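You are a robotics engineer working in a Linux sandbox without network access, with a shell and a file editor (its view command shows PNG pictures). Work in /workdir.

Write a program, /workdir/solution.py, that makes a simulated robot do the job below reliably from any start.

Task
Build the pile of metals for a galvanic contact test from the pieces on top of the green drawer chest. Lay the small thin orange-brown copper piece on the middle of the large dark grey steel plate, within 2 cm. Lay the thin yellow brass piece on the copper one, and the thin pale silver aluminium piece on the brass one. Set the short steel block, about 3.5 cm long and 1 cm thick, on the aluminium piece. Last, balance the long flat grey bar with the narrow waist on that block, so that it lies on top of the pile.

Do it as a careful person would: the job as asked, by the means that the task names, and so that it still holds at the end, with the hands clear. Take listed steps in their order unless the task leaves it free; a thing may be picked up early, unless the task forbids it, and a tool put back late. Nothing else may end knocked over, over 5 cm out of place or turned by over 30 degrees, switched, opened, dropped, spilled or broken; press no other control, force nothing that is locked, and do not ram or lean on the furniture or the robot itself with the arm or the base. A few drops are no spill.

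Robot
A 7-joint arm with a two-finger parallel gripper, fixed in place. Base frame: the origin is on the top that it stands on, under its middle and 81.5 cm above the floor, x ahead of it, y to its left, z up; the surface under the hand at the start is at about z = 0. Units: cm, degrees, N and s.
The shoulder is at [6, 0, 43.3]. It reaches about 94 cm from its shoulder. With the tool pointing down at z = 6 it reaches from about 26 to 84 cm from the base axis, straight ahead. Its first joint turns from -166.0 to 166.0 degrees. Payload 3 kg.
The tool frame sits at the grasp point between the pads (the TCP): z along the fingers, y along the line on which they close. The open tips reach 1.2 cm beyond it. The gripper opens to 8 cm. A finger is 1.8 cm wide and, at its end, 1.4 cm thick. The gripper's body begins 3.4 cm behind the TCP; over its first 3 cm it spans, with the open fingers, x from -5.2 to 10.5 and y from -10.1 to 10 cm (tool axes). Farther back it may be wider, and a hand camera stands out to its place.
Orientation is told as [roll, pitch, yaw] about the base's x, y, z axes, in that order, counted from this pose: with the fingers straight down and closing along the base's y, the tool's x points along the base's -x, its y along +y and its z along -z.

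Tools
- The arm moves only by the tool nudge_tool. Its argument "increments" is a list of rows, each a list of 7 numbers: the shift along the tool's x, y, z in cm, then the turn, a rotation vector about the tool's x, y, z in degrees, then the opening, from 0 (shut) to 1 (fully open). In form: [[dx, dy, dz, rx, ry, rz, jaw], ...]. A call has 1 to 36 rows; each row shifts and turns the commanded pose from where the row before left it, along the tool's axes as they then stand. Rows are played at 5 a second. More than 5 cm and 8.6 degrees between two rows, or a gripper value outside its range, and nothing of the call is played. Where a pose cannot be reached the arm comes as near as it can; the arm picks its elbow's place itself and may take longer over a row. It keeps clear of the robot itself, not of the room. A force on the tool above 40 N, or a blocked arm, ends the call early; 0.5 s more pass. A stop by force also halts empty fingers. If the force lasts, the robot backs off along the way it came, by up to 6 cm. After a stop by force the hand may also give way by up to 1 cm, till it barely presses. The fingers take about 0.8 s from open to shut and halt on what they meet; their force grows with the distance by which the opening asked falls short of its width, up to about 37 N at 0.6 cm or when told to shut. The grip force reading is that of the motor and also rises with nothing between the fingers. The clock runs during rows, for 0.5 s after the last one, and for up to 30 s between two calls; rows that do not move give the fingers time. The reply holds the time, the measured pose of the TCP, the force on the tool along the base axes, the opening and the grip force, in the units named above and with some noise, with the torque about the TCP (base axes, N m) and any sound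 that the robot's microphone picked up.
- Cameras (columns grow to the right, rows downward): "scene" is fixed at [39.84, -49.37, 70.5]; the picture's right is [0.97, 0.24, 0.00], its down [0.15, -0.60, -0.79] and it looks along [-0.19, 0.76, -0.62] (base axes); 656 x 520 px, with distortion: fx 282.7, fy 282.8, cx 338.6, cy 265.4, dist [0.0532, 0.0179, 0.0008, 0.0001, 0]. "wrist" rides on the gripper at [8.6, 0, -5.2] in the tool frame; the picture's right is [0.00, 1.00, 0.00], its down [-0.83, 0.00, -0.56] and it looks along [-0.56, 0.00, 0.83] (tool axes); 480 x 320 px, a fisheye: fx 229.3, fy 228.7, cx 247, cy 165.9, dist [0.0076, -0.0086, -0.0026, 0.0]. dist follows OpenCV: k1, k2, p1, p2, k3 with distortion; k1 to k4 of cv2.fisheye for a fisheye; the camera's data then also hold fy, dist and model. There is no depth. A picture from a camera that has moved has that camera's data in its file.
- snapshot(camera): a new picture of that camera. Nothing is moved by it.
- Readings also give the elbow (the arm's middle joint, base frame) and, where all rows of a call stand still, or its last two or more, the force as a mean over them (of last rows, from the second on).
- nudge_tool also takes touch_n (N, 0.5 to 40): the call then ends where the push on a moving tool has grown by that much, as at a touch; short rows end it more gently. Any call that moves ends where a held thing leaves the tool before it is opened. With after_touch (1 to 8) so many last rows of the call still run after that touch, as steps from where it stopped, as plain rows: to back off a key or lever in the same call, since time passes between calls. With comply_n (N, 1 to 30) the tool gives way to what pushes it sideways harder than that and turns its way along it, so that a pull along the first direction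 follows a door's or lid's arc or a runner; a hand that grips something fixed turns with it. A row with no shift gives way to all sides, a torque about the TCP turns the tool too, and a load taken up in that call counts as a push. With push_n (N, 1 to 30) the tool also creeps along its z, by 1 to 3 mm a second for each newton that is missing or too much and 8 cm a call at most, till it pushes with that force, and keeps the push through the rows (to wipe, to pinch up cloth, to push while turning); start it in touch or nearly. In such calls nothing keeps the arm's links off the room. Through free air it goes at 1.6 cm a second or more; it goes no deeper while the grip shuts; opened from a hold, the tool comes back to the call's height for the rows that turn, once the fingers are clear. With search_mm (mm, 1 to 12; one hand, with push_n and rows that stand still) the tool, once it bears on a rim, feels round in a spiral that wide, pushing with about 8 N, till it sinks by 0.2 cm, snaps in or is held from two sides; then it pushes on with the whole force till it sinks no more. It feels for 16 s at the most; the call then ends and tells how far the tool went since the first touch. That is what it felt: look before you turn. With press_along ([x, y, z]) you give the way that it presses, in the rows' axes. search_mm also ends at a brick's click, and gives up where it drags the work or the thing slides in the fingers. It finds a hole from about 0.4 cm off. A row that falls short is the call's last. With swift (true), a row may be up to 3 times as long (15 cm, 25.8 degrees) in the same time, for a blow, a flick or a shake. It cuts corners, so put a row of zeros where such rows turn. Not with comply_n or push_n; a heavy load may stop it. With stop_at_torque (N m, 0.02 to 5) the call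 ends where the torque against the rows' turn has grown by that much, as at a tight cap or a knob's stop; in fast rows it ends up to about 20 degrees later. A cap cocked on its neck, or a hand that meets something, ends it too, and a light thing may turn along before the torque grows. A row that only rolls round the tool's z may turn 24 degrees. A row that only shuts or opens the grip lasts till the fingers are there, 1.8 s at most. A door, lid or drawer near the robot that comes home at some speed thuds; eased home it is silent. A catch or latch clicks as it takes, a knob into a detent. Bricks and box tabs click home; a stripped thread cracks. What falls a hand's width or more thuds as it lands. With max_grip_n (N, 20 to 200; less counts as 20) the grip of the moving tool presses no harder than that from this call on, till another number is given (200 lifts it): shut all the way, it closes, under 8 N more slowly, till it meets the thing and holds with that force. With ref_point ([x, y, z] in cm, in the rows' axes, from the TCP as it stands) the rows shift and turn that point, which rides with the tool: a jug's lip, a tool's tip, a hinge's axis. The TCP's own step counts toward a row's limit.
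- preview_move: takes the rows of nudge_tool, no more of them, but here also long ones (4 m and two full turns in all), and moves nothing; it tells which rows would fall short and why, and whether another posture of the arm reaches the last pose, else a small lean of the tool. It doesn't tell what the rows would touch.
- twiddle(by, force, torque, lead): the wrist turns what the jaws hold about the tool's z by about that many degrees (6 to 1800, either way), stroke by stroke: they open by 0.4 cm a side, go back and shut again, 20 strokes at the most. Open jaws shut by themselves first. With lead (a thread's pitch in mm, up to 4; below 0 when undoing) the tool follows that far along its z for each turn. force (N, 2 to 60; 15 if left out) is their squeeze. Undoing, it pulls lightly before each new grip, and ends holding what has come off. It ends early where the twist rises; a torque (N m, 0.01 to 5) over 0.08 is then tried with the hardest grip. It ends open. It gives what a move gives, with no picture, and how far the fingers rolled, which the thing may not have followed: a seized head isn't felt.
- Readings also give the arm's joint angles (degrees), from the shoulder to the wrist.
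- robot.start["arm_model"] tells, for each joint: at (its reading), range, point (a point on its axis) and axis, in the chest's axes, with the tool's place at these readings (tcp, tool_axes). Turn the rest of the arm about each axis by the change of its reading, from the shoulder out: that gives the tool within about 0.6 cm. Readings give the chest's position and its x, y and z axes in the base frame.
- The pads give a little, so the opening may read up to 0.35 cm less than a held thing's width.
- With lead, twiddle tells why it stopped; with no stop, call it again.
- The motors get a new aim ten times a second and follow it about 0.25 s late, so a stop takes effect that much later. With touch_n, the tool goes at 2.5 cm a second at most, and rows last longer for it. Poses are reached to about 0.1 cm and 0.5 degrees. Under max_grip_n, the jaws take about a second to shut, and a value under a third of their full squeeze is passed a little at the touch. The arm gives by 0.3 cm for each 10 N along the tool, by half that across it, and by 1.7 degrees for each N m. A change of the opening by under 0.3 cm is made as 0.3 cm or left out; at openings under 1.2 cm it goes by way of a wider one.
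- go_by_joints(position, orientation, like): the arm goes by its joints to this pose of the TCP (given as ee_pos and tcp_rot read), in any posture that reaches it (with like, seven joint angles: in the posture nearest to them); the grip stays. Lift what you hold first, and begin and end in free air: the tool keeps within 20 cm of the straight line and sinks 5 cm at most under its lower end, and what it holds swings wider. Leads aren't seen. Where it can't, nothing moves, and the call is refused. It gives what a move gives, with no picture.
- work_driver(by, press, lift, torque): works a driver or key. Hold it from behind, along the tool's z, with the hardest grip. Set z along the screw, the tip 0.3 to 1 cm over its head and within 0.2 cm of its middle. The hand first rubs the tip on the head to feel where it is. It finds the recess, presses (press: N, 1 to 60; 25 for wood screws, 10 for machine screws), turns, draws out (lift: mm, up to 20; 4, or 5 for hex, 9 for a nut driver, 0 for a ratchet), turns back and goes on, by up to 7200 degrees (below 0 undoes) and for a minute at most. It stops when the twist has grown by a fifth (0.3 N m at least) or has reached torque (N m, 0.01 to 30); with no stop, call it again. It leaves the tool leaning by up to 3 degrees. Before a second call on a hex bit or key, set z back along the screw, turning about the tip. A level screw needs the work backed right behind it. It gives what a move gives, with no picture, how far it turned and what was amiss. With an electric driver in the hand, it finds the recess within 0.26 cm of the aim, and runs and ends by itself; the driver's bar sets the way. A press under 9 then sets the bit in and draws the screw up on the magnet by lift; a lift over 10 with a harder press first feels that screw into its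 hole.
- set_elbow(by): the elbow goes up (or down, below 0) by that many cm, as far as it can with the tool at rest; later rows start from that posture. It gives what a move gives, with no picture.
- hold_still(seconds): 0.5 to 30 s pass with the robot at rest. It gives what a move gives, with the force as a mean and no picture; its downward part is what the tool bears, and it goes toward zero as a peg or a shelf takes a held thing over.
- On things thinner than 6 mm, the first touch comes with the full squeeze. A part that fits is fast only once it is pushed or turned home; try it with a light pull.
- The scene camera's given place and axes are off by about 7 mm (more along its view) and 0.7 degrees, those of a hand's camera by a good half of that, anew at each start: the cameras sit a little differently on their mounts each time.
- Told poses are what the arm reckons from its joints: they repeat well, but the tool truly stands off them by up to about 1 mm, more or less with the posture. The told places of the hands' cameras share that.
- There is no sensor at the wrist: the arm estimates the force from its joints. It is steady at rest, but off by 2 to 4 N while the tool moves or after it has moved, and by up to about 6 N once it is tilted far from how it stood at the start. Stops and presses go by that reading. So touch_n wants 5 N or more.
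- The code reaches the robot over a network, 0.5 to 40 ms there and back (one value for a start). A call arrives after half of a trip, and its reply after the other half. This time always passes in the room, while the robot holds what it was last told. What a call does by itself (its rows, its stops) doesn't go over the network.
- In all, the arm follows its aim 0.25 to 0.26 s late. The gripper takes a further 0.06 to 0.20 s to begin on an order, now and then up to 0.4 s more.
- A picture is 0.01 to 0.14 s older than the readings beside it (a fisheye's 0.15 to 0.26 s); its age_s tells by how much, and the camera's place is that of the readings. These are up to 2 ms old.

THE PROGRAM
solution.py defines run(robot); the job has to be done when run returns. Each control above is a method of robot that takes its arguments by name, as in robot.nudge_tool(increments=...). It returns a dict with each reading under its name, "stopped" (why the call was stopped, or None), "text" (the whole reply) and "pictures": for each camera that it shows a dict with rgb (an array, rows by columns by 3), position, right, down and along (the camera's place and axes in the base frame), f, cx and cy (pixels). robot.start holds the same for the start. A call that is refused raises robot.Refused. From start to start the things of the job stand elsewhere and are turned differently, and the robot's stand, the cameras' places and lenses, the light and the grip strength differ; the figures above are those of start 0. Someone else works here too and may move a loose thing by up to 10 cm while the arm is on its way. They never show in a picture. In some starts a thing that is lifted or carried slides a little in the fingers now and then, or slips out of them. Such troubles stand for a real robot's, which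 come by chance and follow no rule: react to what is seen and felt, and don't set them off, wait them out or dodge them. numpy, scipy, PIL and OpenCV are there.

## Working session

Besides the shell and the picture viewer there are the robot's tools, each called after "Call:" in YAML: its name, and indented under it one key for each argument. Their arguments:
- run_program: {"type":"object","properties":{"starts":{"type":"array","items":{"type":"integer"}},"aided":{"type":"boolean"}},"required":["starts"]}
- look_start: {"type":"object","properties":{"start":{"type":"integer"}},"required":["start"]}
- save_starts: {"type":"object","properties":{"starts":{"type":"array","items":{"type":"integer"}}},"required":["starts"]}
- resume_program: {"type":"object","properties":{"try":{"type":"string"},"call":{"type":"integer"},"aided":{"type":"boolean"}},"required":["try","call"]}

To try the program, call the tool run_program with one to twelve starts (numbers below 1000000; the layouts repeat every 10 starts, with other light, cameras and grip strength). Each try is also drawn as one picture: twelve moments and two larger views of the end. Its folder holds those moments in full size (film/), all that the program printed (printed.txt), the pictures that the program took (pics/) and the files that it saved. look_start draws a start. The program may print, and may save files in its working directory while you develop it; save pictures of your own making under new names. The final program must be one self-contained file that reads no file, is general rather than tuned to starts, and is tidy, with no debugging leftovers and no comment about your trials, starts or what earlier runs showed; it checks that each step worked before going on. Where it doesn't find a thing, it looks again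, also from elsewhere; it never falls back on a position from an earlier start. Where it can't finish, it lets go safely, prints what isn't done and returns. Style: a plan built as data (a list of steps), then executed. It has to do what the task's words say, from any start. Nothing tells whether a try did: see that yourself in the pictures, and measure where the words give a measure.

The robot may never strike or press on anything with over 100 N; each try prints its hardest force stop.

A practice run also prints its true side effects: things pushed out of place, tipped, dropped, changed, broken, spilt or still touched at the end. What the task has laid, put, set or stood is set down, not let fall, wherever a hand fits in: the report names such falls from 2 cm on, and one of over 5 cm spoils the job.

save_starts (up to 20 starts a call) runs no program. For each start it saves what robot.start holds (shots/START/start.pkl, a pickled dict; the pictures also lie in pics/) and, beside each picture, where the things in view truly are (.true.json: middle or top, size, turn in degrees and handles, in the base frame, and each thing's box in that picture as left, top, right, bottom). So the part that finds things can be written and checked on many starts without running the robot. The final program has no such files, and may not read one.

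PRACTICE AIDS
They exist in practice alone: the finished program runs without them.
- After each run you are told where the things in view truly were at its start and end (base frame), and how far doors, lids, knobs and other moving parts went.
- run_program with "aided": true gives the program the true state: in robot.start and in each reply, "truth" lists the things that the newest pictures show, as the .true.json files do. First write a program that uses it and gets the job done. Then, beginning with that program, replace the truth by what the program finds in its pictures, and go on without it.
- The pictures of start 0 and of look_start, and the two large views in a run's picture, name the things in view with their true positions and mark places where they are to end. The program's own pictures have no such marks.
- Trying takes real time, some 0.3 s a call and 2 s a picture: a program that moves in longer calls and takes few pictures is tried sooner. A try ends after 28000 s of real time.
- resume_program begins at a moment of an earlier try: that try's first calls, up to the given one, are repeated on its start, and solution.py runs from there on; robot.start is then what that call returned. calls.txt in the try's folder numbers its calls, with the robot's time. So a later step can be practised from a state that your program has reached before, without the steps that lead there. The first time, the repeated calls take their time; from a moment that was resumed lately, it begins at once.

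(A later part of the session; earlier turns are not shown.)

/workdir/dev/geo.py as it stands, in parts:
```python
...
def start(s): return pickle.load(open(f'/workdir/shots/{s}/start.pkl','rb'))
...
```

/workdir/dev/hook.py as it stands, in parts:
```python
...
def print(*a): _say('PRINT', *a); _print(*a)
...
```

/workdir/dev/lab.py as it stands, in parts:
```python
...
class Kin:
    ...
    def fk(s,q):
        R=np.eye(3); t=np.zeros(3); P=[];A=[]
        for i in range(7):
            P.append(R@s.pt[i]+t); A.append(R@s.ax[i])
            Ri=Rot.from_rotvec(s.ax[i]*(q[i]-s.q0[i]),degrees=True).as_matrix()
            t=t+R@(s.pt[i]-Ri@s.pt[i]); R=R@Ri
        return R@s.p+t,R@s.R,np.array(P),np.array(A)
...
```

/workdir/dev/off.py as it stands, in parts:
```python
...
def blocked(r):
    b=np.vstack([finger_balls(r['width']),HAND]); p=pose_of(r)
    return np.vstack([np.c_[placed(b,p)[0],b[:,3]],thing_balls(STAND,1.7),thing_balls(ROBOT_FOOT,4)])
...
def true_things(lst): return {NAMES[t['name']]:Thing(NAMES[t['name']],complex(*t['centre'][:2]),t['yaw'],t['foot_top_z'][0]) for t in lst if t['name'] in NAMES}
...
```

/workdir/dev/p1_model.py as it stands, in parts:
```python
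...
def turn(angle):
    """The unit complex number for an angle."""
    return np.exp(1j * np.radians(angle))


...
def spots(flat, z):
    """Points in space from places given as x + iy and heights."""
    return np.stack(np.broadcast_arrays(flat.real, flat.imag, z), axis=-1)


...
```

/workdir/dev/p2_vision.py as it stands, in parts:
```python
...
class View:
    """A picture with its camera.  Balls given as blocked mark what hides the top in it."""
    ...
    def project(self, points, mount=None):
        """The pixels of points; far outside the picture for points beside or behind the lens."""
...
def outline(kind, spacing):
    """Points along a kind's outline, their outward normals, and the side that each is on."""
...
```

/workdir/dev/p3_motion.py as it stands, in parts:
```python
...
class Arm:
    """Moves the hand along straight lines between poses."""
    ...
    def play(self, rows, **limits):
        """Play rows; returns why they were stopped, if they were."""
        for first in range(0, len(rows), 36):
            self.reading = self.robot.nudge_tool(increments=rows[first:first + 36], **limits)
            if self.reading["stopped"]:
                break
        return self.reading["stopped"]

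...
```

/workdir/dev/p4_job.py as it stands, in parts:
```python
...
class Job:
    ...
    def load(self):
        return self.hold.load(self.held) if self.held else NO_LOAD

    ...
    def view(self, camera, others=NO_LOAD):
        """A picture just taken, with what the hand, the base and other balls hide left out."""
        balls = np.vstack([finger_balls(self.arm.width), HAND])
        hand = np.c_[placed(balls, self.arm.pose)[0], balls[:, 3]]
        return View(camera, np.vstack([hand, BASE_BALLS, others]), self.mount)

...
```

View /workdir/runs/006_start1/film.png

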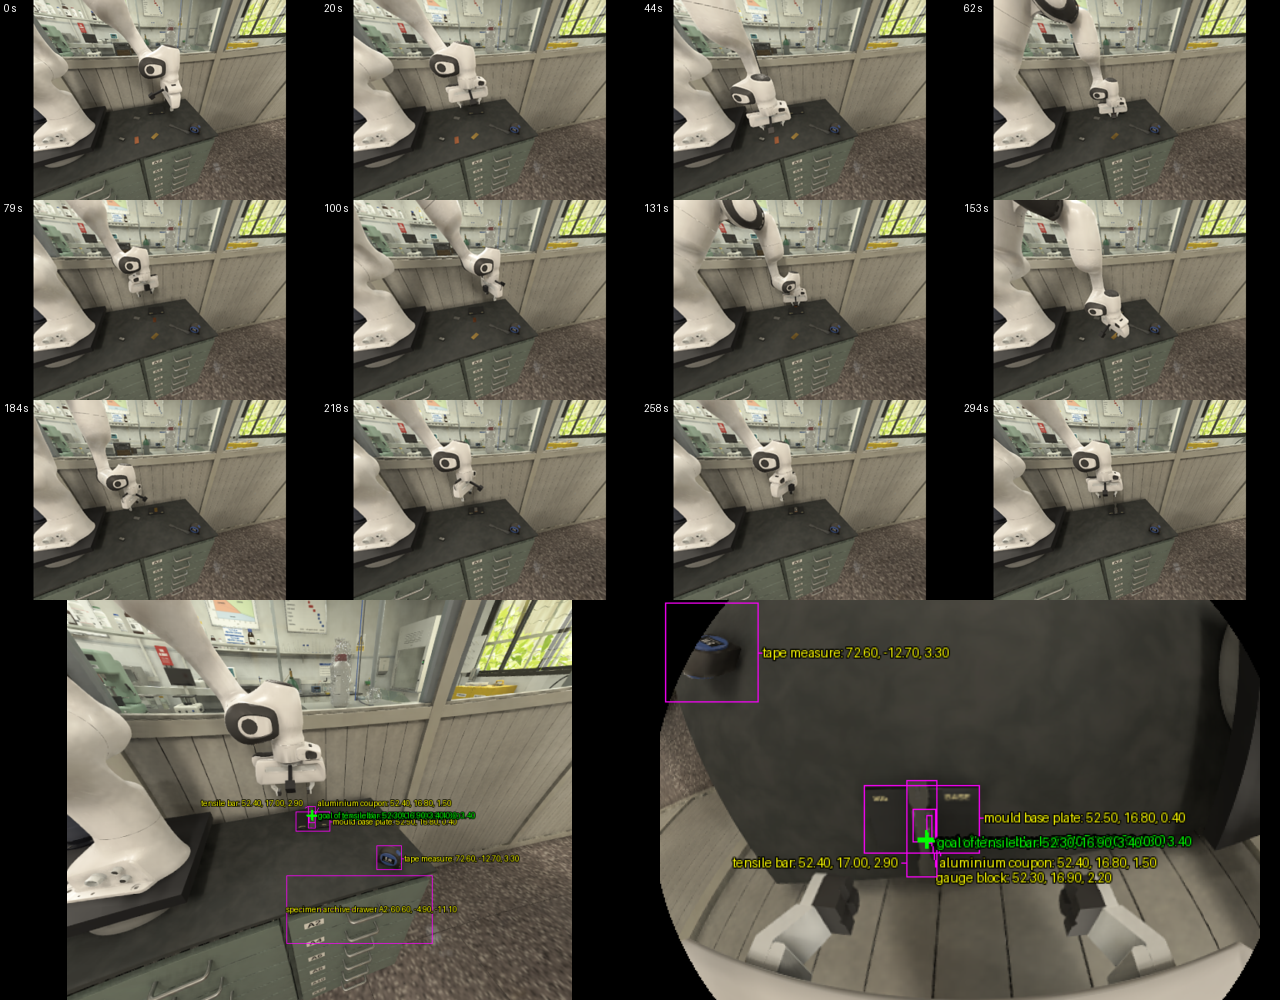

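```bash
cd /workdir/runs/006_start1; cut -c1-230 log.txt | head -150
```

```text
TOP Top(yaw=np.float64(1.697617527430964), far=np.float64(82.75), right=np.float64(-19.25), left=np.float64(21.75), wall=inf)
1 nudge 4  [44.91, 2.6, 24.03] [-0.1, -0.2, -0.1] F [0.3, 0.6, -0.4] w 7.99 0.1 [0, -5, 4, 158, 0, 26, 4] elbow-wall inf t 1.5  
2 nudge 2  [44.94, 2.56, 24.0] [0.0, 0.0, 0.0] F [0.1, 0.3, 0.0] w 7.99 0.1 [0, -4, 4, 158, 1, 26, 3] elbow-wall inf t 2.4  
3 go_by 0  [44.93, 2.58, 23.99] [0.1, 0.0, -84.8] F [1.3, 0.1, 0.9] w 7.99 0.1 [-5, -4, 9, 158, 2, 26, 87] elbow-wall inf t 5.1  
4 nudge 3  [44.66, 10.61, 24.01] [0.1, -0.1, -84.8] F [-0.6, -0.5, -0.5] w 7.99 0.0 [0, -3, 16, 156, 2, 27, 99] elbow-wall inf t 6.2  
6 snapshot
7 nudge 6  [65.5, 11.23, 23.86] [-0.4, -0.1, -88.1] F [-1.5, 0.6, 0.5] w 7.99 0.2 [1, 25, 10, 115, -7, 41, 103] elbow-wall inf t 9.0  
   miss [ 0.05  0.04 -0.14  0.2  -0.1 ]
9 snapshot
10 nudge 12  [63.54, 3.18, 24.02] [0.1, 0.1, 1.8] F [-0.4, 2.8, 0.1] w 7.99 0.2 [-22, 23, 25, 121, -15, 39, 11] elbow-wall inf t 13.0  
12 snapshot
13 nudge 5  [44.98, 2.48, 23.99] [0.1, 0.0, 1.5] F [1.8, 1.7, -1.5] w 7.99 0.0 [-24, -5, 29, 158, 6, 26, -2] elbow-wall inf t 15.7  
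15 snapshot
16 nudge 13  [45.14, -5.28, 23.99] [0.0, 0.3, 92.3] F [-0.9, 1.4, -0.2] w 7.99 0.1 [-22, -4, 15, 157, 2, 26, -101] elbow-wall inf t 19.9  
   miss [-0.04  0.13 -0.01  0.6   0.3 ]
18 snapshot
19 nudge 6  [65.91, -2.89, 23.99] [0.3, -0.1, 91.6] F [-0.8, 0.2, 0.4] w 7.99 0.1 [-19, 25, 17, 116, -10, 41, -87] elbow-wall inf t 22.6  
21 snapshot
22 nudge 13  [59.53, 2.98, 24.05] [0.2, 0.3, -178.3] F [-0.9, 2.1, -0.4] w 7.99 0.2 [-32, 18, 35, 130, -18, 36, -166] elbow-wall inf t 26.8  
24 snapshot
25 nudge 5  [42.88, 2.5, 24.03] [-0.5, 0.0, -178.5] F [0.5, 1.4, -0.8] w 7.99 0.0 [-34, -10, 41, 162, 15, 27, -189] elbow-wall inf t 29.4  
27 snapshot
CALIB [ 0.46  0.59 -0.15 -0.11  0.21  0.26] Top(yaw=np.float64(0.44761752743096395), far=np.float64(84.75), right=np.float64(-18.25), left=np.float64(25.75), wall=np.float64(30.0))
   SEARCH steel p(52.61 16.85 y170.8 z0.00) 0.52 | steel p(53.61 16.68 y170.8 z0.00) 0.33 | steel p(52.74 17.67 y170.6 z0.00) 0.30
   SEARCH flat ba(63.53 -7.79 y134.2 z0.00) 0.79 | flat ba(64.10 -8.39 y134.2 z0.00) 0.45 | flat ba(63.64 -6.41 y144.6 z0.00) 0.29
   SEARCH steel b(25.85 -5.02 y142.9 z0.00) 0.41 | steel b(67.17 -11.78 y132.8 z0.00) 0.20 | steel b(70.35 -10.48 y41.1 z0.00) 0.18
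   SEARCH alumini(35.83 12.18 y148.2 z0.00) 0.83 | alumini(60.03 -4.18 y135.5 z0.00) 0.33 | alumini(66.92 -11.59 y142.5 z0.00) 0.29
   SEARCH brass p(46.08 -8.74 y33.6 z0.00) 0.85
   SEARCH copper (34.47 -8.20 y90.0 z0.00) 0.78
STOCK tape me(72.32 -12.54 y-45.0 z0.00) err(-0.28 0.16 y-2.0 z0.00)
STOCK steel p(52.61 16.85 y170.8 z0.00) err(0.11 0.05 y-0.2 z0.00)
STOCK flat ba(63.53 -7.79 y134.2 z0.00) err(0.13 0.01 y0.2 z0.00)
STOCK steel b(25.85 -5.02 y142.9 z0.00) err(0.15 0.08 y-0.1 z0.00)
STOCK alumini(35.83 12.18 y148.2 z0.00) err(0.13 0.08 y0.2 z0.00)
STOCK brass p(46.08 -8.74 y33.6 z0.00) err(0.08 0.06 y-0.4 z0.00)
STOCK copper (34.47 -8.20 y90.0 z0.00) err(0.07 0.10 y0.0 z0.00)
HOLD copper piece Hold(angle=0, tilt=0, offset=np.complex128(0j), height=np.float64(1.25), opening=np.float64(4.5)) [0. 0. 3. 0. 0.]
28 nudge 1  [44.96, 4.13, 24.04] [0.3, 0.0, -178.0] F [-0.9, -1.8, 0.1] w 7.99 0.1 [-35, -6, 43, 158, 8, 27, -182] elbow-wall 27 t 38.6  
29 nudge 2  [44.94, 4.12, 24.05] [0.2, 0.1, -177.9] F [-1.0, -2.0, 0.4] w 7.99 0.1 [-35, -6, 43, 158, 8, 27, -182] elbow-wall 27 t 39.5  
30 go_by 0  [44.96, 4.08, 24.0] [0.1, 0.2, 89.9] F [-1.4, 0.0, 1.0] w 7.99 0.1 [5, -4, 1, 158, 0, 26, -84] elbow-wall 29 t 42.5  
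31 nudge 5  [34.51, -8.1, 12.95] [-0.1, -0.3, 90.1] F [0.5, 1.0, 0.7] w 7.99 0.0 [-18, 12, 4, 171, 10, -3, -114] elbow-wall 34 t 44.1  
   miss [ 0.04  0.1  -0.05  0.1  -0.3 ]
32 nudge 3  [34.49, -8.26, 7.54] [-0.1, -0.2, 90.0] F [-0.8, 0.0, 0.4] w 7.99 0.1 [-19, 28, 5, 166, 8, -14, -113] elbow-wall 37 t 45.2  
34 snapshot
   FIT copper (34.41 -8.22 y90.0 z0.00) score 0.94 orange moved 0.06 err(0.01 0.08 y0.0 z0.00)
HOLD copper piece Hold(angle=0, tilt=0, offset=np.complex128(0j), height=np.float64(1.25), opening=np.float64(4.5)) [0. 0. 3. 0. 0.]
35 nudge 2  [34.49, -8.24, 7.57] [0.1, 0.3, 90.0] F [-1.9, 0.8, 0.1] w 4.5 0.0 [-18, 28, 4, 166, 9, -14, -113] elbow-wall 36 t 47.7  
36 nudge 2  [34.44, -8.26, 4.19] [-0.1, -0.2, 90.0] F [0.4, 1.4, 0.6] w 4.5 0.0 [-19, 36, 4, 162, 7, -19, -113] elbow-wall 38 t 48.7  
37 nudge 4  [34.34, -8.23, 1.75] [-0.1, -0.2, 90.0] F [-0.1, 1.0, 0.7] w 4.5 0.1 [-19, 42, 4, 160, 7, -22, -113] elbow-wall 39 t 50.0  
38 nudge 11 touch [34.33, -8.18, 1.25] [-0.1, -0.2, 90.0] F [0.5, 1.7, 1.0] w 4.5 0.0 [-19, 44, 4, 159, 7, -22, -112] elbow-wall 39 t 52.0 stopped in row 8: the force on the tool changed by as much as was asked; the commanded pose
39 nudge 1  [34.32, -8.17, 1.33] [-0.1, -0.2, 90.0] F [0.6, 1.8, -0.4] w 4.5 0.1 [-19, 43, 4, 159, 7, -22, -112] elbow-wall 39 t 52.8  
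   TRUTH moved copper (34.40 -8.30 y-90.0 z0.00) -> copper (34.30 -8.30 y-90.0 z0.00) [0.0, 0.3]
40 nudge 2  [34.33, -8.13, 1.32] [0.0, 0.2, 90.0] F [0.0, 2.0, 0.9] w 2.39 20.8 [-18, 43, 4, 159, 7, -22, -112] elbow-wall 38 t 53.9  
41 nudge 2  [34.43, -8.27, 1.75] [0.2, -0.1, 90.0] F [-1.9, 1.8, 0.2] w 2.39 21.2 [-19, 42, 4, 159, 7, -21, -112] elbow-wall 39 t 54.8  
42 nudge 4  [34.37, -8.25, 4.17] [0.2, -0.1, 90.0] F [-0.6, 1.9, -1.4] w 2.39 21.4 [-19, 36, 4, 162, 7, -18, -112] elbow-wall 38 t 56.1  
43 nudge 17  [52.21, 18.11, 4.91] [-0.3, 0.7, 81.2] F [-1.0, 1.0, -0.5] w 2.39 20.9 [34, 41, -8, 130, 25, 11, -78] elbow-wall 16 t 60.2 stopped in row 17: the arm was blocked; the commanded pose is now the measured one 
PRINT Looking again: stopped in row 17: the arm was blocked; the commanded pose is now the measured one.
SET copper (48.83 6.13 y81.2 z0.00) Hold(angle=0, tilt=0, offset=np.complex128(0j), height=np.float64(1.32), opening=np.float64(4.5)) [48.83  6.13  1.32 81.2   0.  ]
44 nudge 7  [48.67, 6.27, 4.93] [0.1, 0.1, 81.2] F [-0.7, 1.6, -0.9] w 2.39 21.0 [15, 37, -2, 142, 24, 2, -91] elbow-wall 24 t 62.1  
   miss [-0.16  0.14  0.01  0.    0.1 ]
45 nudge 6  [48.88, 6.12, 1.89] [0.1, -0.3, 81.2] F [-1.3, 2.0, 0.6] w 2.39 21.0 [12, 42, 1, 138, 23, -1, -92] elbow-wall 25 t 63.9  
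46 nudge 12 touch [48.89, 6.1, 1.35] [0.0, -0.2, 81.2] F [0.1, 1.9, 1.4] w 2.39 20.9 [11, 43, 1, 138, 23, -1, -92] elbow-wall 25 t 66.2 stopped in row 9: the force on the tool changed by as much as was asked; the commanded pose no
47 nudge 1  [48.9, 6.1, 1.42] [0.1, -0.3, 81.2] F [0.5, 1.6, 0.8] w 2.39 21.3 [11, 43, 1, 138, 23, -1, -92] elbow-wall 25 t 66.9  
48 nudge 2  [48.89, 6.1, 1.42] [-0.4, -0.2, 81.2] F [-0.9, 0.7, 0.5] w 4.5 0.1 [11, 43, 1, 138, 23, -2, -92] elbow-wall 25 t 68.2  
49 nudge 6  [48.9, 6.08, 4.43] [0.0, -0.3, 81.3] F [-1.2, 0.7, -1.1] w 4.5 0.0 [13, 38, 0, 141, 22, 2, -91] elbow-wall 25 t 69.9  
50 nudge 3  [48.83, 6.05, 12.99] [0.1, -0.3, 81.2] F [-0.2, 0.9, -1.2] w 4.5 0.2 [20, 22, -9, 148, 18, 12, -86] elbow-wall 25 t 71.0  
51 nudge 3  [44.98, 4.15, 23.97] [-0.3, 0.1, 81.3] F [-0.7, 1.6, -1.2] w 4.5 0.1 [25, -4, -20, 158, -4, 26, -72] elbow-wall 30 t 72.1  
52 nudge 2  [45.01, 4.15, 23.97] [0.2, 0.0, 81.3] F [-0.4, 1.1, -0.9] w 7.99 0.0 [25, -4, -20, 158, -3, 27, -73] elbow-wall 30 t 73.5  
53 go_by 0  [44.99, 4.07, 23.98] [0.3, 0.1, -74.4] F [-1.0, 2.2, 0.4] w 7.99 0.0 [14, -4, -8, 158, -1, 26, 81] elbow-wall 30 t 77.8  
54 nudge 3  [44.9, 12.2, 21.01] [-0.5, -0.2, -74.4] F [0.2, -0.6, -0.3] w 7.99 0.1 [19, 4, -2, 155, 0, 22, 92] elbow-wall 27 t 78.9  
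56 snapshot
57 nudge 6  [67.65, 12.15, 20.98] [-0.2, 0.1, -74.8] F [-1.9, 1.0, -0.4] w 7.99 0.1 [14, 31, -3, 110, 3, 40, 84] elbow-wall 25 t 81.7  
59 snapshot
60 nudge 13  [65.41, 4.23, 20.98] [0.0, -0.3, 15.6] F [-1.1, 1.9, -1.6] w 7.99 0.1 [-8, 27, 12, 118, -9, 36, -6] elbow-wall 31 t 85.8  
62 snapshot
63 nudge 6  [44.92, 4.05, 21.09] [-0.1, 0.0, 15.3] F [0.3, 1.7, 0.9] w 7.99 0.1 [-9, 1, 15, 158, -1, 21, -8] elbow-wall 29 t 88.6  
65 snapshot
66 nudge 13  [45.03, -3.96, 20.96] [-0.1, -0.2, 105.6] F [-1.3, 1.7, 0.6] w 7.99 0.0 [-17, 2, 11, 158, 0, 21, -111] elbow-wall 31 t 92.8  
68 snapshot
69 nudge 6  [67.79, -1.64, 20.97] [0.2, -0.2, 105.4] F [-0.6, 0.4, -0.4] w 7.99 0.1 [-11, 30, 10, 112, -8, 39, -102] elbow-wall 33 t 95.5  
71 snapshot
72 nudge 12  [60.92, 4.25, 21.03] [0.0, -0.2, -167.4] F [1.1, -0.3, 0.0] w 7.99 0.0 [-24, 24, 28, 126, -20, 34, -174] elbow-wall 35 t 99.5  
74 snapshot
75 nudge 5  [42.72, 4.01, 20.94] [0.1, 0.3, -165.5] F [1.3, -0.2, -0.6] w 7.99 0.1 [-32, -2, 38, 162, 3, 19, -190] elbow-wall 29 t 102.2  
77 snapshot
   SEARCH steel p(52.63 16.85 y170.8 z0.00) 0.57 | steel p(53.60 16.69 y171.0 z0.00) 0.34 | steel p(52.79 17.66 y170.8 z0.00) 0.33
   SEARCH flat ba(63.50 -7.79 y134.2 z0.00) 0.79 | flat ba(64.10 -8.39 y134.2 z0.00) 0.45 | flat ba(63.59 -6.38 y144.6 z0.00) 0.28
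   SEARCH steel b(25.81 -4.99 y142.9 z0.00) 0.39 | steel b(67.25 -11.62 y131.9 z0.00) 0.20 | steel b(47.67 13.76 y171.2 z0.80) 0.18
   SEARCH alumini(35.83 12.19 y148.2 z0.00) 0.81 | alumini(60.00 -4.19 y134.6 z0.00) 0.32 | alumini(67.07 -11.47 y134.9 z0.00) 0.27
   SEARCH brass p(46.08 -8.74 y33.6 z0.00) 0.84
   SEARCH copper (48.95 6.00 y81.2 z0.00) 0.82
STOCK tape me(72.67 -12.57 y-40.0 z0.00) err(0.07 0.13 y3.0 z0.00)
STOCK steel p(52.63 16.85 y170.8 z0.00) err(0.13 0.05 y-0.2 z0.00)
STOCK flat ba(63.50 -7.79 y134.2 z0.00) err(0.10 0.01 y0.2 z0.00)
STOCK steel b(25.81 -4.99 y142.9 z0.00) err(0.11 0.11 y-0.1 z0.00)
STOCK alumini(35.83 12.19 y148.2 z0.00) err(0.13 0.09 y0.2 z0.00)
STOCK brass p(46.08 -8.74 y33.6 z0.00) err(0.08 0.06 y-0.4 z0.00)
STOCK copper (48.95 6.00 y81.2 z0.00) err(0.05 0.10 y0.2 z0.00)
HOLD copper piece Hold(angle=0, tilt=0, offset=np.complex128(0j), height=np.float64(1.25), opening=np.float64(4.5)) [0. 0. 3. 0. 0.]
78 nudge 1  [45.0, 4.16, 23.96] [0.1, 0.2, -165.9] F [-1.4, 1.2, -0.8] w 7.99 0.1 [-30, -5, 38, 158, 7, 26, -193] elbow-wall 28 t 109.8  
79 nudge 2  [44.99, 4.14, 23.93] [0.1, 0.2, -166.0] F [-1.5, 1.3, -0.7] w 7.99 0.1 [-30, -5, 38, 158, 7, 26, -193] elbow-wall 28 t 110.8  
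80 go_by 0  [44.99, 4.09, 24.0] [0.0, -0.2, 80.9] F [-1.0, 1.0, 0.7] w 7.99 0.1 [-3, -4, 9, 158, 2, 26, -76] elbow-wall 29 t 114.2  
81 nudge 3  [48.88, 5.97, 12.98] [0.1, 0.3, 81.4] F [-0.9, 0.8, 0.2] w 7.99 0.1 [1, 21, 5, 148, -10, 12, -66] elbow-wall 29 t 115.5  
82 nudge 3  [48.93, 6.02, 7.49] [0.0, -0.2, 81.4] F [0.2, 0.5, -0.1] w 7.99 0.1 [3, 32, 2, 144, -12, 4, -64] elbow-wall 29 t 116.6  
84 snapshot
   FIT copper (48.86 6.05 y80.7 z0.00) score 0.90 orange moved 0.10 err(-0.04 0.15 y-0.3 z0.00)
HOLD copper piece Hold(angle=0, tilt=0, offset=np.complex128(0j), height=np.float64(1.25), opening=np.float64(4.5)) [0. 0. 3. 0. 0.]
85 nudge 2  [48.93, 6.03, 7.53] [0.0, -0.2, 81.4] F [0.5, 0.5, 0.0] w 4.5 0.0 [3, 32, 2, 144, -12, 4, -64] elbow-wall 29 t 119.1  
86 nudge 2  [48.95, 6.08, 4.28] [0.2, 0.3, 80.6] F [-0.8, 1.4, 0.0] w 4.5 0.0 [6, 38, 0, 141, -12, 1, -63] elbow-wall 28 t 120.0  
87 nudge 4  [48.9, 6.01, 1.66] [-0.4, -0.2, 80.6] F [0.0, 1.1, -0.4] w 4.5 0.1 [6, 43, -1, 139, -12, -2, -63] elbow-wall 27 t 121.3  
88 nudge 10 touch [48.88, 6.05, 1.26] [0.1, -0.2, 80.6] F [-0.9, 1.0, 1.2] w 4.48 0.0 [6, 43, 0, 138, -12, -2, -63] elbow-wall 28 t 123.5 stopped in row 8: the force on the tool changed by as much as was asked; the commanded pose 
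89 nudge 1  [48.9, 6.05, 1.39] [0.1, -0.2, 80.6] F [-0.6, 1.4, -0.3] w 4.5 0.2 [6, 43, 0, 139, -12, -2, -63] elbow-wall 28 t 124.2  
   TRUTH moved copper (48.90 5.90 y-99.0 z0.00) -> copper (48.80 6.00 y-99.0 z0.00) [0.0, 0.3]
90 nudge 2  [48.89, 6.05, 1.38] [0.1, -0.2, 80.6] F [-0.6, 1.3, -0.4] w 2.39 20.8 [6, 43, 0, 139, -12, -2, -63] elbow-wall 28 t 125.5  
91 nudge 2  [48.87, 6.06, 1.6] [0.1, -0.2, 80.6] F [-0.7, 1.5, -1.2] w 2.39 21.1 [6, 43, 0, 139, -12, -2, -63] elbow-wall 28 t 126.4  
92 nudge 4  [48.81, 6.05, 4.27] [-0.3, 0.4, 81.1] F [-0.4, 0.2, -2.4] w 2.39 21.2 [6, 38, 0, 142, -13, 0, -62] elbow-wall 28 t 127.7  
   miss [-0.05  0.    0.02  0.37  0.4 ]
93 nudge 8  [53.15, 19.69, 5.04] [0.1, -0.2, 80.6] F [-0.4, 1.4, -0.1] w 2.39 21.6 [18, 41, 3, 128, -9, 11, -52] elbow-wall 21 t 129.9  
   miss [ 0.04 -0.12  0.06 -0.2  -0.2 ]
95 snapshot
   FIT copper (52.75 19.58 y81.0 z3.65) score 0.42 orange moved 0.45 err(-0.35 -0.02 y0.0 z-0.05)
   FIT steel p(52.50 16.84 y170.6 z0.00) score 0.52 grey moved 0.13 err(0.00 0.04 y-0.4 z0.00)
SET copper (52.50 16.84 y440.6 z0.80) Hold(angle=0, tilt=0, offset=np.complex128(0j), height=np.float64(1.38), opening=np.float64(4.5)) [52.5  16.84  2.18 80.61  0.  ]
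96 nudge 2  [52.53, 16.85, 4.97] [0.2, 0.2, 80.5] F [-0.8, 2.1, 0.0] w 2.39 20.7 [16, 40, 2, 131, -10, 10, -53] elbow-wall 23 t 132.1  
97 nudge 4  [52.49, 16.92, 2.83] [-0.4, -0.3, 80.5] F [-0.7, 0.2, -0.1] w 2.39 20.4 [16, 44, 2, 130, -10, 7, -53] elbow-wall 22 t 133.4  
98 nudge 13 touch [52.53, 16.9, 2.16] [0.1, -0.3, 80.5] F [-1.3, 0.1, 0.6] w 2.39 21.3 [16, 45, 2, 129, -10, 7, -53] elbow-wall 22 t 135.8 stopped in row 10: the force on the tool changed by as much as was asked; the commanded pos
99 nudge 1  [52.52, 16.8, 2.26] [0.1, -0.3, 80.5] F [-2.1, 0.0, -0.4] w 2.39 20.7 [16, 44, 2, 129, -10, 7, -53] elbow-wall 22 t 136.6  
100 nudge 2  [52.47, 16.88, 2.22] [0.1, -0.3, 80.5] F [-0.7, 0.9, 0.0] w 4.5 0.1 [16, 44, 2, 129, -10, 7, -53] elbow-wall 22 t 137.9  
101 nudge 6  [52.48, 16.89, 5.22] [0.1, -0.3, 80.5] F [-0.9, 1.7, -1.0] w 4.5 0.0 [15, 39, 3, 131, -10, 9, -53] elbow-wall 23 t 139.6  
102 nudge 2  [52.46, 16.77, 8.37] [0.0, 0.1, 80.5] F [-0.2, 1.0, -1.0] w 4.5 0.1 [14, 34, 4, 134, -10, 12, -53] elbow-wall 24 t 140.6  
104 snapshot
   FIT copper (52.51 16.87 y440.6 z0.80) score 0.84 orange moved 0.03 err(0.01 0.07 y-0.4 z0.00)
PRINT The copper piece lies on the steel plate.
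HOLD brass piece Hold(angle=0, tilt=0, offset=np.complex128(0j), height=np.float64(1.25), opening=np.float64(4.5)) [0. 0. 3. 0. 0.]
105 nudge 2  [52.51, 16.86, 13.01] [0.0, 0.1, 80.5] F [0.4, 0.8, -2.0] w 4.5 0.0 [13, 27, 6, 136, -9, 18, -54] elbow-wall 25 t 142.6  
106 nudge 5  [44.89, 4.08, 23.97] [-0.1, 0.0, 80.5] F [-0.5, 1.6, -1.2] w 4.5 0.1 [-1, -4, 7, 158, 1, 26, -76] elbow-wall 29 t 144.1  
107 nudge 2  [44.9, 4.08, 23.97] [0.0, 0.0, 80.5] F [-0.5, 1.3, -0.6] w 7.99 0.0 [-1, -4, 7, 158, 1, 26, -75] elbow-wall 29 t 145.5  
108 go_by 0  [45.0, 4.16, 24.04] [-0.1, 0.0, 33.6] F [-0.4, 0.7, -0.7] w 7.99 0.0 [6, -4, 0, 158, 0, 26, -27] elbow-wall 29 t 147.3  
109 nudge 5  [45.94, -8.82, 12.95] [0.0, 0.0, 33.7] F [-0.7, 2.3, -0.2] w 7.99 0.1 [-9, 19, -2, 152, 6, 9, -50] elbow-wall 33 t 148.9  
   miss [-0.14 -0.08 -0.05  0.14  0.  ]
110 nudge 3  [46.2, -8.71, 7.51] [0.0, 0.1, 33.1] F [-1.6, 1.0, -0.5] w 7.99 0.0 [-10, 30, -1, 148, 6, 2, -50] elbow-wall 34 t 150.1  
   miss [ 0.12  0.03 -0.04 -0.46  0.1 ]
112 snapshot
   FIT brass p(46.06 -8.68 y33.6 z0.00) score 0.86 yellow moved 0.06 err(0.06 0.12 y-0.4 z0.00)
HOLD brass piece Hold(angle=0, tilt=0, offset=np.complex128(0j), height=np.float64(1.25), opening=np.float64(4.5)) [0. 0. 3. 0. 0.]
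113 nudge 2  [46.11, -8.69, 7.51] [-0.1, 0.1, 33.2] F [-0.8, 1.1, -0.4] w 4.5 0.0 [-10, 30, 0, 148, 6, 2, -50] elbow-wall 34 t 152.5  
114 nudge 2  [46.11, -8.67, 4.26] [0.3, -0.3, 33.7] F [-0.6, 1.6, 0.0] w 4.5 0.0 [-12, 37, 1, 145, 6, -2, -51] elbow-wall 36 t 153.4  
115 nudge 4  [46.0, -8.68, 1.69] [0.0, 0.1, 33.7] F [-0.1, 0.5, 1.8] w 4.5 0.1 [-12, 42, 1, 143, 6, -5, -51] elbow-wall 36 t 154.7  
116 nudge 10 touch [46.05, -8.7, 1.25] [0.0, 0.1, 33.7] F [0.0, 1.4, 1.5] w 4.5 0.0 [-12, 43, 1, 142, 6, -5, -51] elbow-wall 36 t 157.0 stopped in row 9: the force on the tool changed by as much as was asked; the commanded pose no
117 nudge 1  [46.06, -8.7, 1.36] [-0.1, 0.1, 33.7] F [-0.4, 1.7, 0.2] w 4.5 0.1 [-12, 42, 1, 143, 6, -5, -51] elbow-wall 36 t 157.7  
```

```bash
cd /workdir/dev; cat > t4.py <<'EOF'
from lab import *
import geo
k=Kin(geo.start(1))
for q in ([34, 41, -8, 130, 25, 11, -78],[18, 41, 3, 128, -9, 11, -52]):
    p,R,P,A=k.fk(np.array(q,float)); print(p.round(1)); print(np.c_[P,A].round(2))
EOF
python t4.py; cd /workdir/runs/006_start1;  cut -c1-200 log.txt | tail -n +151 | grep -v "^[0-9]* nudge [0-9]*  " ; sed -n 40,46p calls.txt; ls | head -80 | tr '\n' ' '
```

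```text
[51.8 18.   4.6]
[[ 6.000e+00 -1.000e-02  4.329e+01  0.000e+00  0.000e+00  1.000e+00]
 [ 6.000e+00 -1.000e-02  4.329e+01 -5.600e-01  8.300e-01  0.000e+00]
 [ 2.319e+01  1.158e+01  6.714e+01  5.400e-01  3.700e-01  7.500e-01]
 [ 2.895e+01  1.407e+01  6.178e+01 -4.700e-01  8.800e-01 -9.000e-02]
 [ 4.317e+01  1.784e+01  2.536e+01  1.800e-01 -0.000e+00 -9.800e-01]
 [ 4.317e+01  1.784e+01  2.536e+01 -6.000e-02  1.000e+00 -1.000e-02]
 [ 5.189e+01  1.818e+01  1.460e+01 -1.000e-02 -2.000e-02 -1.000e+00]]
[53.3 19.6  5. ]
[[ 6.000e+00 -1.000e-02  4.329e+01  0.000e+00  0.000e+00  1.000e+00]
 [ 6.000e+00 -1.000e-02  4.329e+01 -3.100e-01  9.500e-01  0.000e+00]
 [ 2.572e+01  6.390e+00  6.714e+01  6.200e-01  2.000e-01  7.500e-01]
 [ 3.151e+01  8.720e+00  6.174e+01 -3.500e-01  9.400e-01  3.000e-02]
 [ 4.556e+01  1.524e+01  2.564e+01  1.700e-01  1.000e-01 -9.800e-01]
 [ 4.556e+01  1.524e+01  2.564e+01 -4.900e-01  8.700e-01  0.000e+00]
 [ 5.326e+01  1.957e+01  1.498e+01  0.000e+00  1.000e-02 -1.000e+00]]
   TRUTH moved brass p(46.00 -8.80 y-146.0 z0.00) -> brass p(46.00 -8.70 y-146.0 z0.00) [0.0, 0.3]
123 snapshot
   FIT brass p(57.05 16.28 y81.1 z3.61) score 0.44 yellow moved 0.42 err(-0.35 0.28 y0.1 z0.01)
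   FIT copper (52.46 16.86 y440.6 z0.80) score 0.81 orange moved 0.05 err(-0.04 0.06 y-0.4 z0.00)
SET brass p(52.46 16.86 y440.6 z1.10) Hold(angle=0, tilt=0, offset=np.complex128(0j), height=np.float64(1.35), opening=np.float64(4.5)) [52.46 16.86  2.45 80.61  0.  ]
126 nudge 12 touch [52.44, 16.92, 2.44] [0.3, 0.3, 80.7] F [-0.9, 0.9, 0.8] w 2.39 20.7 [17, 44, 2, 129, -9, 8, -54] elbow-wall 22 t 170.5 stopped in row 9: the force on the tool changed by as much as
132 snapshot
   FIT brass p(52.39 16.84 y440.6 z1.10) score 0.78 yellow moved 0.07 err(-0.01 0.04 y-0.4 z0.00)
PRINT The brass piece lies on the copper piece.
HOLD aluminium piece Hold(angle=0, tilt=0, offset=np.complex128(0j), height=np.float64(1.25), opening=np.float64(4.5)) [0. 0. 3. 0. 0.]
136 go_by 0  [44.98, 4.08, 23.99] [-0.1, -0.1, 148.3] F [-0.9, 1.6, -0.8] w 7.99 0.0 [3, -4, 3, 158, 1, 26, -143] elbow-wall 29 t 182.2  
140 snapshot
   FIT alumini(35.74 12.12 y148.2 z0.00) score 0.91 grey moved 0.12 err(0.04 0.02 y0.2 z0.00)
HOLD aluminium piece Hold(angle=0, tilt=0, offset=np.complex128(0j), height=np.float64(1.25), opening=np.float64(4.5)) [0. 0. 3. 0. 0.]
   miss [-0.04  0.04  0.11  0.47  0.3 ]
144 nudge 11 touch [35.71, 12.13, 1.24] [-0.1, 0.3, 148.6] F [0.0, 1.4, 0.0] w 4.5 0.0 [25, 43, -5, 156, -10, -19, -118] elbow-wall 19 t 191.6 stopped in row 7: the force on the tool changed by as muc
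151 snapshot
   FIT alumini(57.39 19.18 y82.4 z3.62) score 0.43 grey moved 0.40 err(-0.41 0.08 y1.4 z0.02)
   FIT brass p(52.35 16.90 y440.6 z1.10) score 0.87 yellow moved 0.07 err(-0.05 0.10 y-0.4 z0.00)
SET alumini(52.35 16.90 y440.6 z1.40) Hold(angle=0, tilt=0, offset=np.complex128(0j), height=np.float64(1.34), opening=np.float64(4.5)) [52.35 16.9   2.74 80.61  0.  ]
154 nudge 13 touch [52.41, 16.8, 2.75] [-0.1, 0.0, 80.6] F [-0.6, 0.8, 0.9] w 2.39 20.8 [26, 44, -3, 129, 17, 8, -74] elbow-wall 18 t 204.3 stopped in row 9: the force on the tool changed by as much a
160 snapshot
   FIT alumini(52.40 16.90 y440.6 z1.40) score 0.66 grey moved 0.05 err(0.00 0.10 y-0.4 z0.00)
PRINT The aluminium piece lies on the brass piece.
HOLD steel block Hold(angle=0, tilt=-16, offset=np.complex128(-0.1360841531979105+0j), height=np.float64(1.449650740158198), opening=np.float64(3.4)) [0. 0. 3. 0. 0.]
164 go_by 0  [44.95, 4.09, 24.03] [0.1, -0.2, 142.9] F [-0.6, 1.8, 0.7] w 7.99 0.0 [12, -4, -7, 158, -1, 27, -136] elbow-wall 30 t 217.7  
167 snapshot
   FIT steel b(25.75 -5.04 y142.9 z0.00) score 0.83 grey moved 0.08 err(0.05 0.06 y-0.1 z0.00)
HOLD steel block Hold(angle=0, tilt=-16, offset=np.complex128(-0.1360841531979105+0j), height=np.float64(1.449650740158198), opening=np.float64(3.4)) [0. 0. 3. 0. 0.]
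172 nudge 10 touch [25.65, -4.92, 1.44] [0.0, -16.3, 142.8] F [-0.7, 2.0, 0.1] w 3.37 0.0 [-28, 41, 8, 165, 6, -11, -170] elbow-wall 42 t 228.8 stopped in row 7: the force on the tool changed by as mu
   TRUTH moved steel b(25.70 -5.10 y143.0 z0.00) -> steel b(25.80 -5.00 y142.0 z0.00) [0.0, 1.0]
   miss [ 0.03 -0.   -0.08  0.19  0.5 ]
179 snapshot
   FIT steel b(52.75 19.82 y80.8 z3.47) score 0.27 grey moved 0.15 err(-0.05 0.12 y0.8 z0.07)
   FIT alumini(52.31 16.90 y440.2 z1.40) score 0.85 grey moved 0.09 err(-0.09 0.10 y-0.8 z0.00)
SET steel b(52.31 16.90 y440.2 z1.70) Hold(angle=0, tilt=-16, offset=np.complex128(-0.1360841531979105+0j), height=np.float64(1.52), opening=np.float64(3.4)) [ 52.33  17.04   3.22  80.17 -16.  ]
182 nudge 12 touch [52.33, 17.01, 3.21] [-0.1, -16.1, 80.4] F [-0.6, 0.9, 0.4] w 1.33 20.7 [-1, 46, 22, 130, 39, -1, -106] elbow-wall 28 t 242.6 stopped in row 8: the force on the tool changed by as m
190 snapshot
   FIT steel b(52.31 17.08 y440.2 z1.70) score 0.59 grey moved 0.17 err(0.01 0.18 y0.2 z0.00)
PRINT The steel block lies on the aluminium piece.
HOLD flat bar Hold(angle=180, tilt=0, offset=np.complex128(0j), height=np.float64(1.25), opening=np.float64(3.25)) [0. 0. 3. 0. 0.]
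194 go_by 0  [45.0, 4.12, 24.04] [0.2, 0.1, -45.8] F [-0.1, 1.5, -1.7] w 7.96 0.0 [9, -4, -3, 158, 0, 26, 52] elbow-wall 30 t 257.8  
198 snapshot
   FIT flat ba(63.55 -7.74 y134.4 z0.00) score 0.89 grey moved 0.06 err(0.15 0.06 y0.4 z0.00)
HOLD flat bar Hold(angle=180, tilt=0, offset=np.complex128(0j), height=np.float64(1.25), opening=np.float64(3.25)) [0. 0. 3. 0. 0.]
202 nudge 10 touch [63.51, -7.77, 1.26] [0.0, 0.0, -45.3] F [-0.7, 1.0, 1.0] w 3.31 0.3 [-6, 52, -1, 111, 3, 17, 35] elbow-wall 34 t 268.0 stopped in row 9: the force on the tool changed by as much as
   TRUTH moved flat ba(63.40 -7.80 y-46.0 z0.00) -> flat ba(63.50 -7.80 y-45.0 z0.00) [0.0, 0.4]
   miss [-0.09 -0.19 -0.    0.18  0.1 ]
210 snapshot
   FIT flat ba(47.31 18.06 y-99.9 z3.56) score 0.67 grey moved 0.09 err(0.01 0.06 y0.1 z0.06)
   FIT steel b(52.28 17.03 y440.2 z1.70) score 0.75 grey moved 0.05 err(-0.02 0.13 y0.2 z0.00)
SET flat ba(52.28 17.03 y620.2 z2.70) Hold(angle=180, tilt=0, offset=np.complex128(0.06222222222222146+0.06222222222222541j), height=np.float64(1.35), opening=np.float64(3.25)) [52.33 16.96  4.05 80.1
213 nudge 13 touch [52.41, 16.95, 4.01] [-0.1, -0.2, 80.0] F [-0.6, 1.9, 1.6] w 1.13 20.8 [4, 43, 10, 128, -36, 11, -33] elbow-wall 27 t 283.9 stopped in row 9: the force on the tool changed by as muc
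219 snapshot
   FIT flat ba(52.39 17.01 y619.8 z2.70) score 0.73 grey moved 0.11 err(-0.01 0.01 y-0.2 z0.00)
PRINT The flat bar lies on the steel block.
222 go_by 0  [45.01, 4.09, 24.03] [0.0, -0.2, 80.2] F [0.1, 0.6, -1.0] w 7.97 0.0 [-1, -4, 7, 158, 2, 26, -75] elbow-wall 29 t 294.3  
cpu 17.586842606
40 53.9 s nudge_tool
41 54.8 s nudge_tool
42 56.1 s nudge_tool
43 60.2 s nudge_tool
44 62.1 s nudge_tool
45 63.9 s nudge_tool
46 66.2 s nudge_tool
calls.txt film film.png log.txt pics printed.txt snap006.pkl snap009.pkl snap012.pkl snap015.pkl snap018.pkl snap021.pkl snap024.pkl snap027.pkl snap034.pkl snap056.pkl snap059.pkl snap062.pkl snap065.pkl snap068.pkl snap071.pkl snap074.pkl snap077.pkl snap084.pkl snap095.pkl snap104.pkl snap112.pkl snap123.pkl snap132.pkl snap140.pkl snap151.pkl snap160.pkl snap167.pkl snap179.pkl snap190.pkl snap198.pkl snap210.pkl snap219.pkl solution.py 
```

```bash
cd /workdir/dev; cat >> off.py <<'EOF'
def load_snap(path):
    d=pickle.load(open(path,'rb')); d['T']=true_things(d['truth'] or []); d['view']=View(d['cam'],blocked(d['last']),d.get('mount')); return d
def draw(view,things,scale=2,mask=True):
    im=cv2.resize(view.camera['rgb'],None,fx=scale,fy=scale,interpolation=cv2.INTER_CUBIC).copy()
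    if mask:
        cs,_=cv2.findContours(cv2.resize(view.free,None,fx=scale,fy=scale,interpolation=0),cv2.RETR_LIST,cv2.CHAIN_APPROX_SIMPLE); cv2.drawContours(im,cs,-1,(255,0,255),1)
    for t,c in things:
        for p in view.project(spots(t.place+outline(t.kind,.3)[0]*turn(t.yaw),t.top)): cv2.circle(im,tuple(((p+.5)*scale-.5).round().astype(int).tolist()),1,c,-1)
    return im
def montage(ims,cols,path='/workdir/view/a.png'):
    ims=list(ims); ims+=[ims[0]*0]*(-len(ims)%cols)
    cv2.imwrite(path,np.vstack([np.hstack(ims[i:i+cols]) for i in range(0,len(ims),cols)])[...,::-1])
EOF
python - <<'EOF'
from off import *
ims=[]
for n in (95,151,179,210):
    d=load_snap('/workdir/runs/006_start1/snap%03d.pkl'%n)
    ims.append(draw(d['view'],[(t,(0,255,0)) for t in d['T'].values() if t.kind.name==d['held']],2)[40:600,80:880])
montage(ims,2)
EOF
```

```text
(no output)
```

View /workdir/view/a.png

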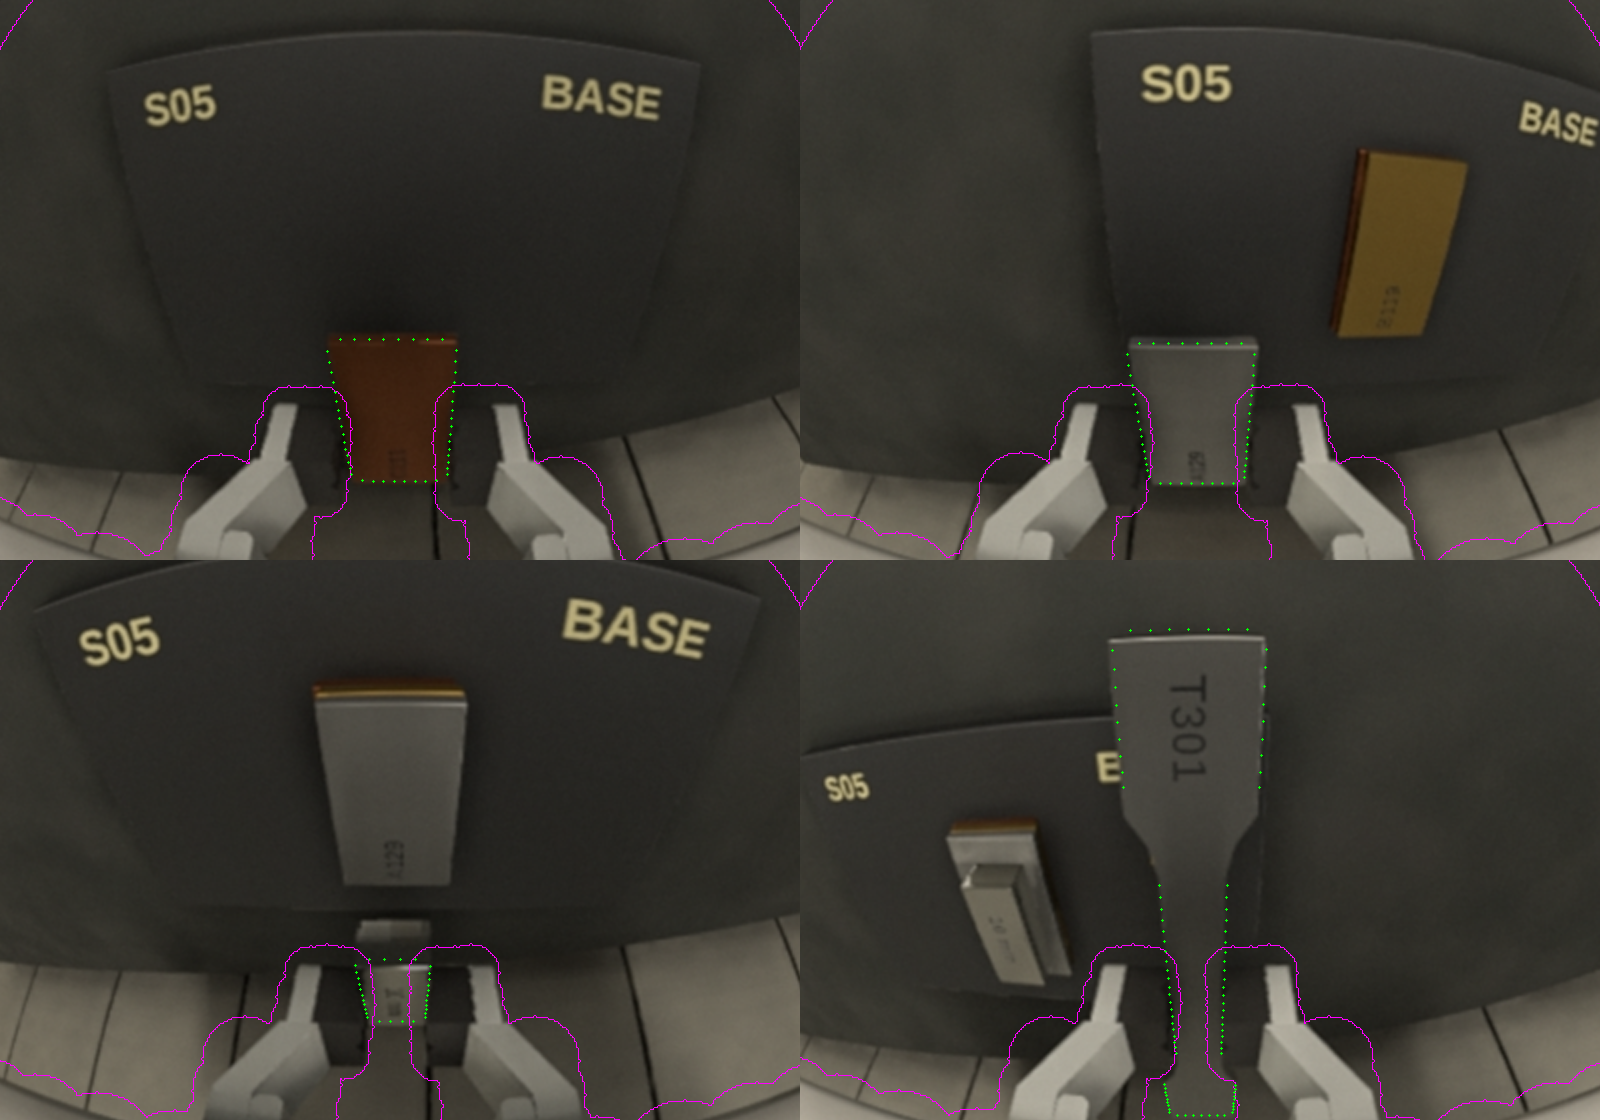

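```bash
cd /workdir/dev; cat p1_model.py p2_vision.py p3_motion.py > /workdir/solution.py; cat >> /workdir/solution.py <<'EOF'
def run(robot):
    a=Arm(robot); a.opening=0.
    def show(t):
        r=a.reading; print(t,r['ee_pos'],r['tcp_rot'],r['contact_force'],[round(x) for x in r['joint angles']],r['elbow'],r['clock'],r['stopped'])
    start=a.pose; goal=np.array([53.2,19.8,4.92,80.8,0])
    rows=a.rows(goal,2.0); print(robot.preview_move(increments=rows)['text'][:400])
    a.play(rows); show('same'); print(a.reading['text'])
    for i in range(3):
        a.play(a.rows(goal,0.5)); show('on')
    for pace in (2.0,1.0,3.0):
        a.play(a.rows(start,pace)); show('back %s'%pace)
        a.play(a.rows(goal,pace)); show('forth %s'%pace)
EOF
```

```text
(no output)
```

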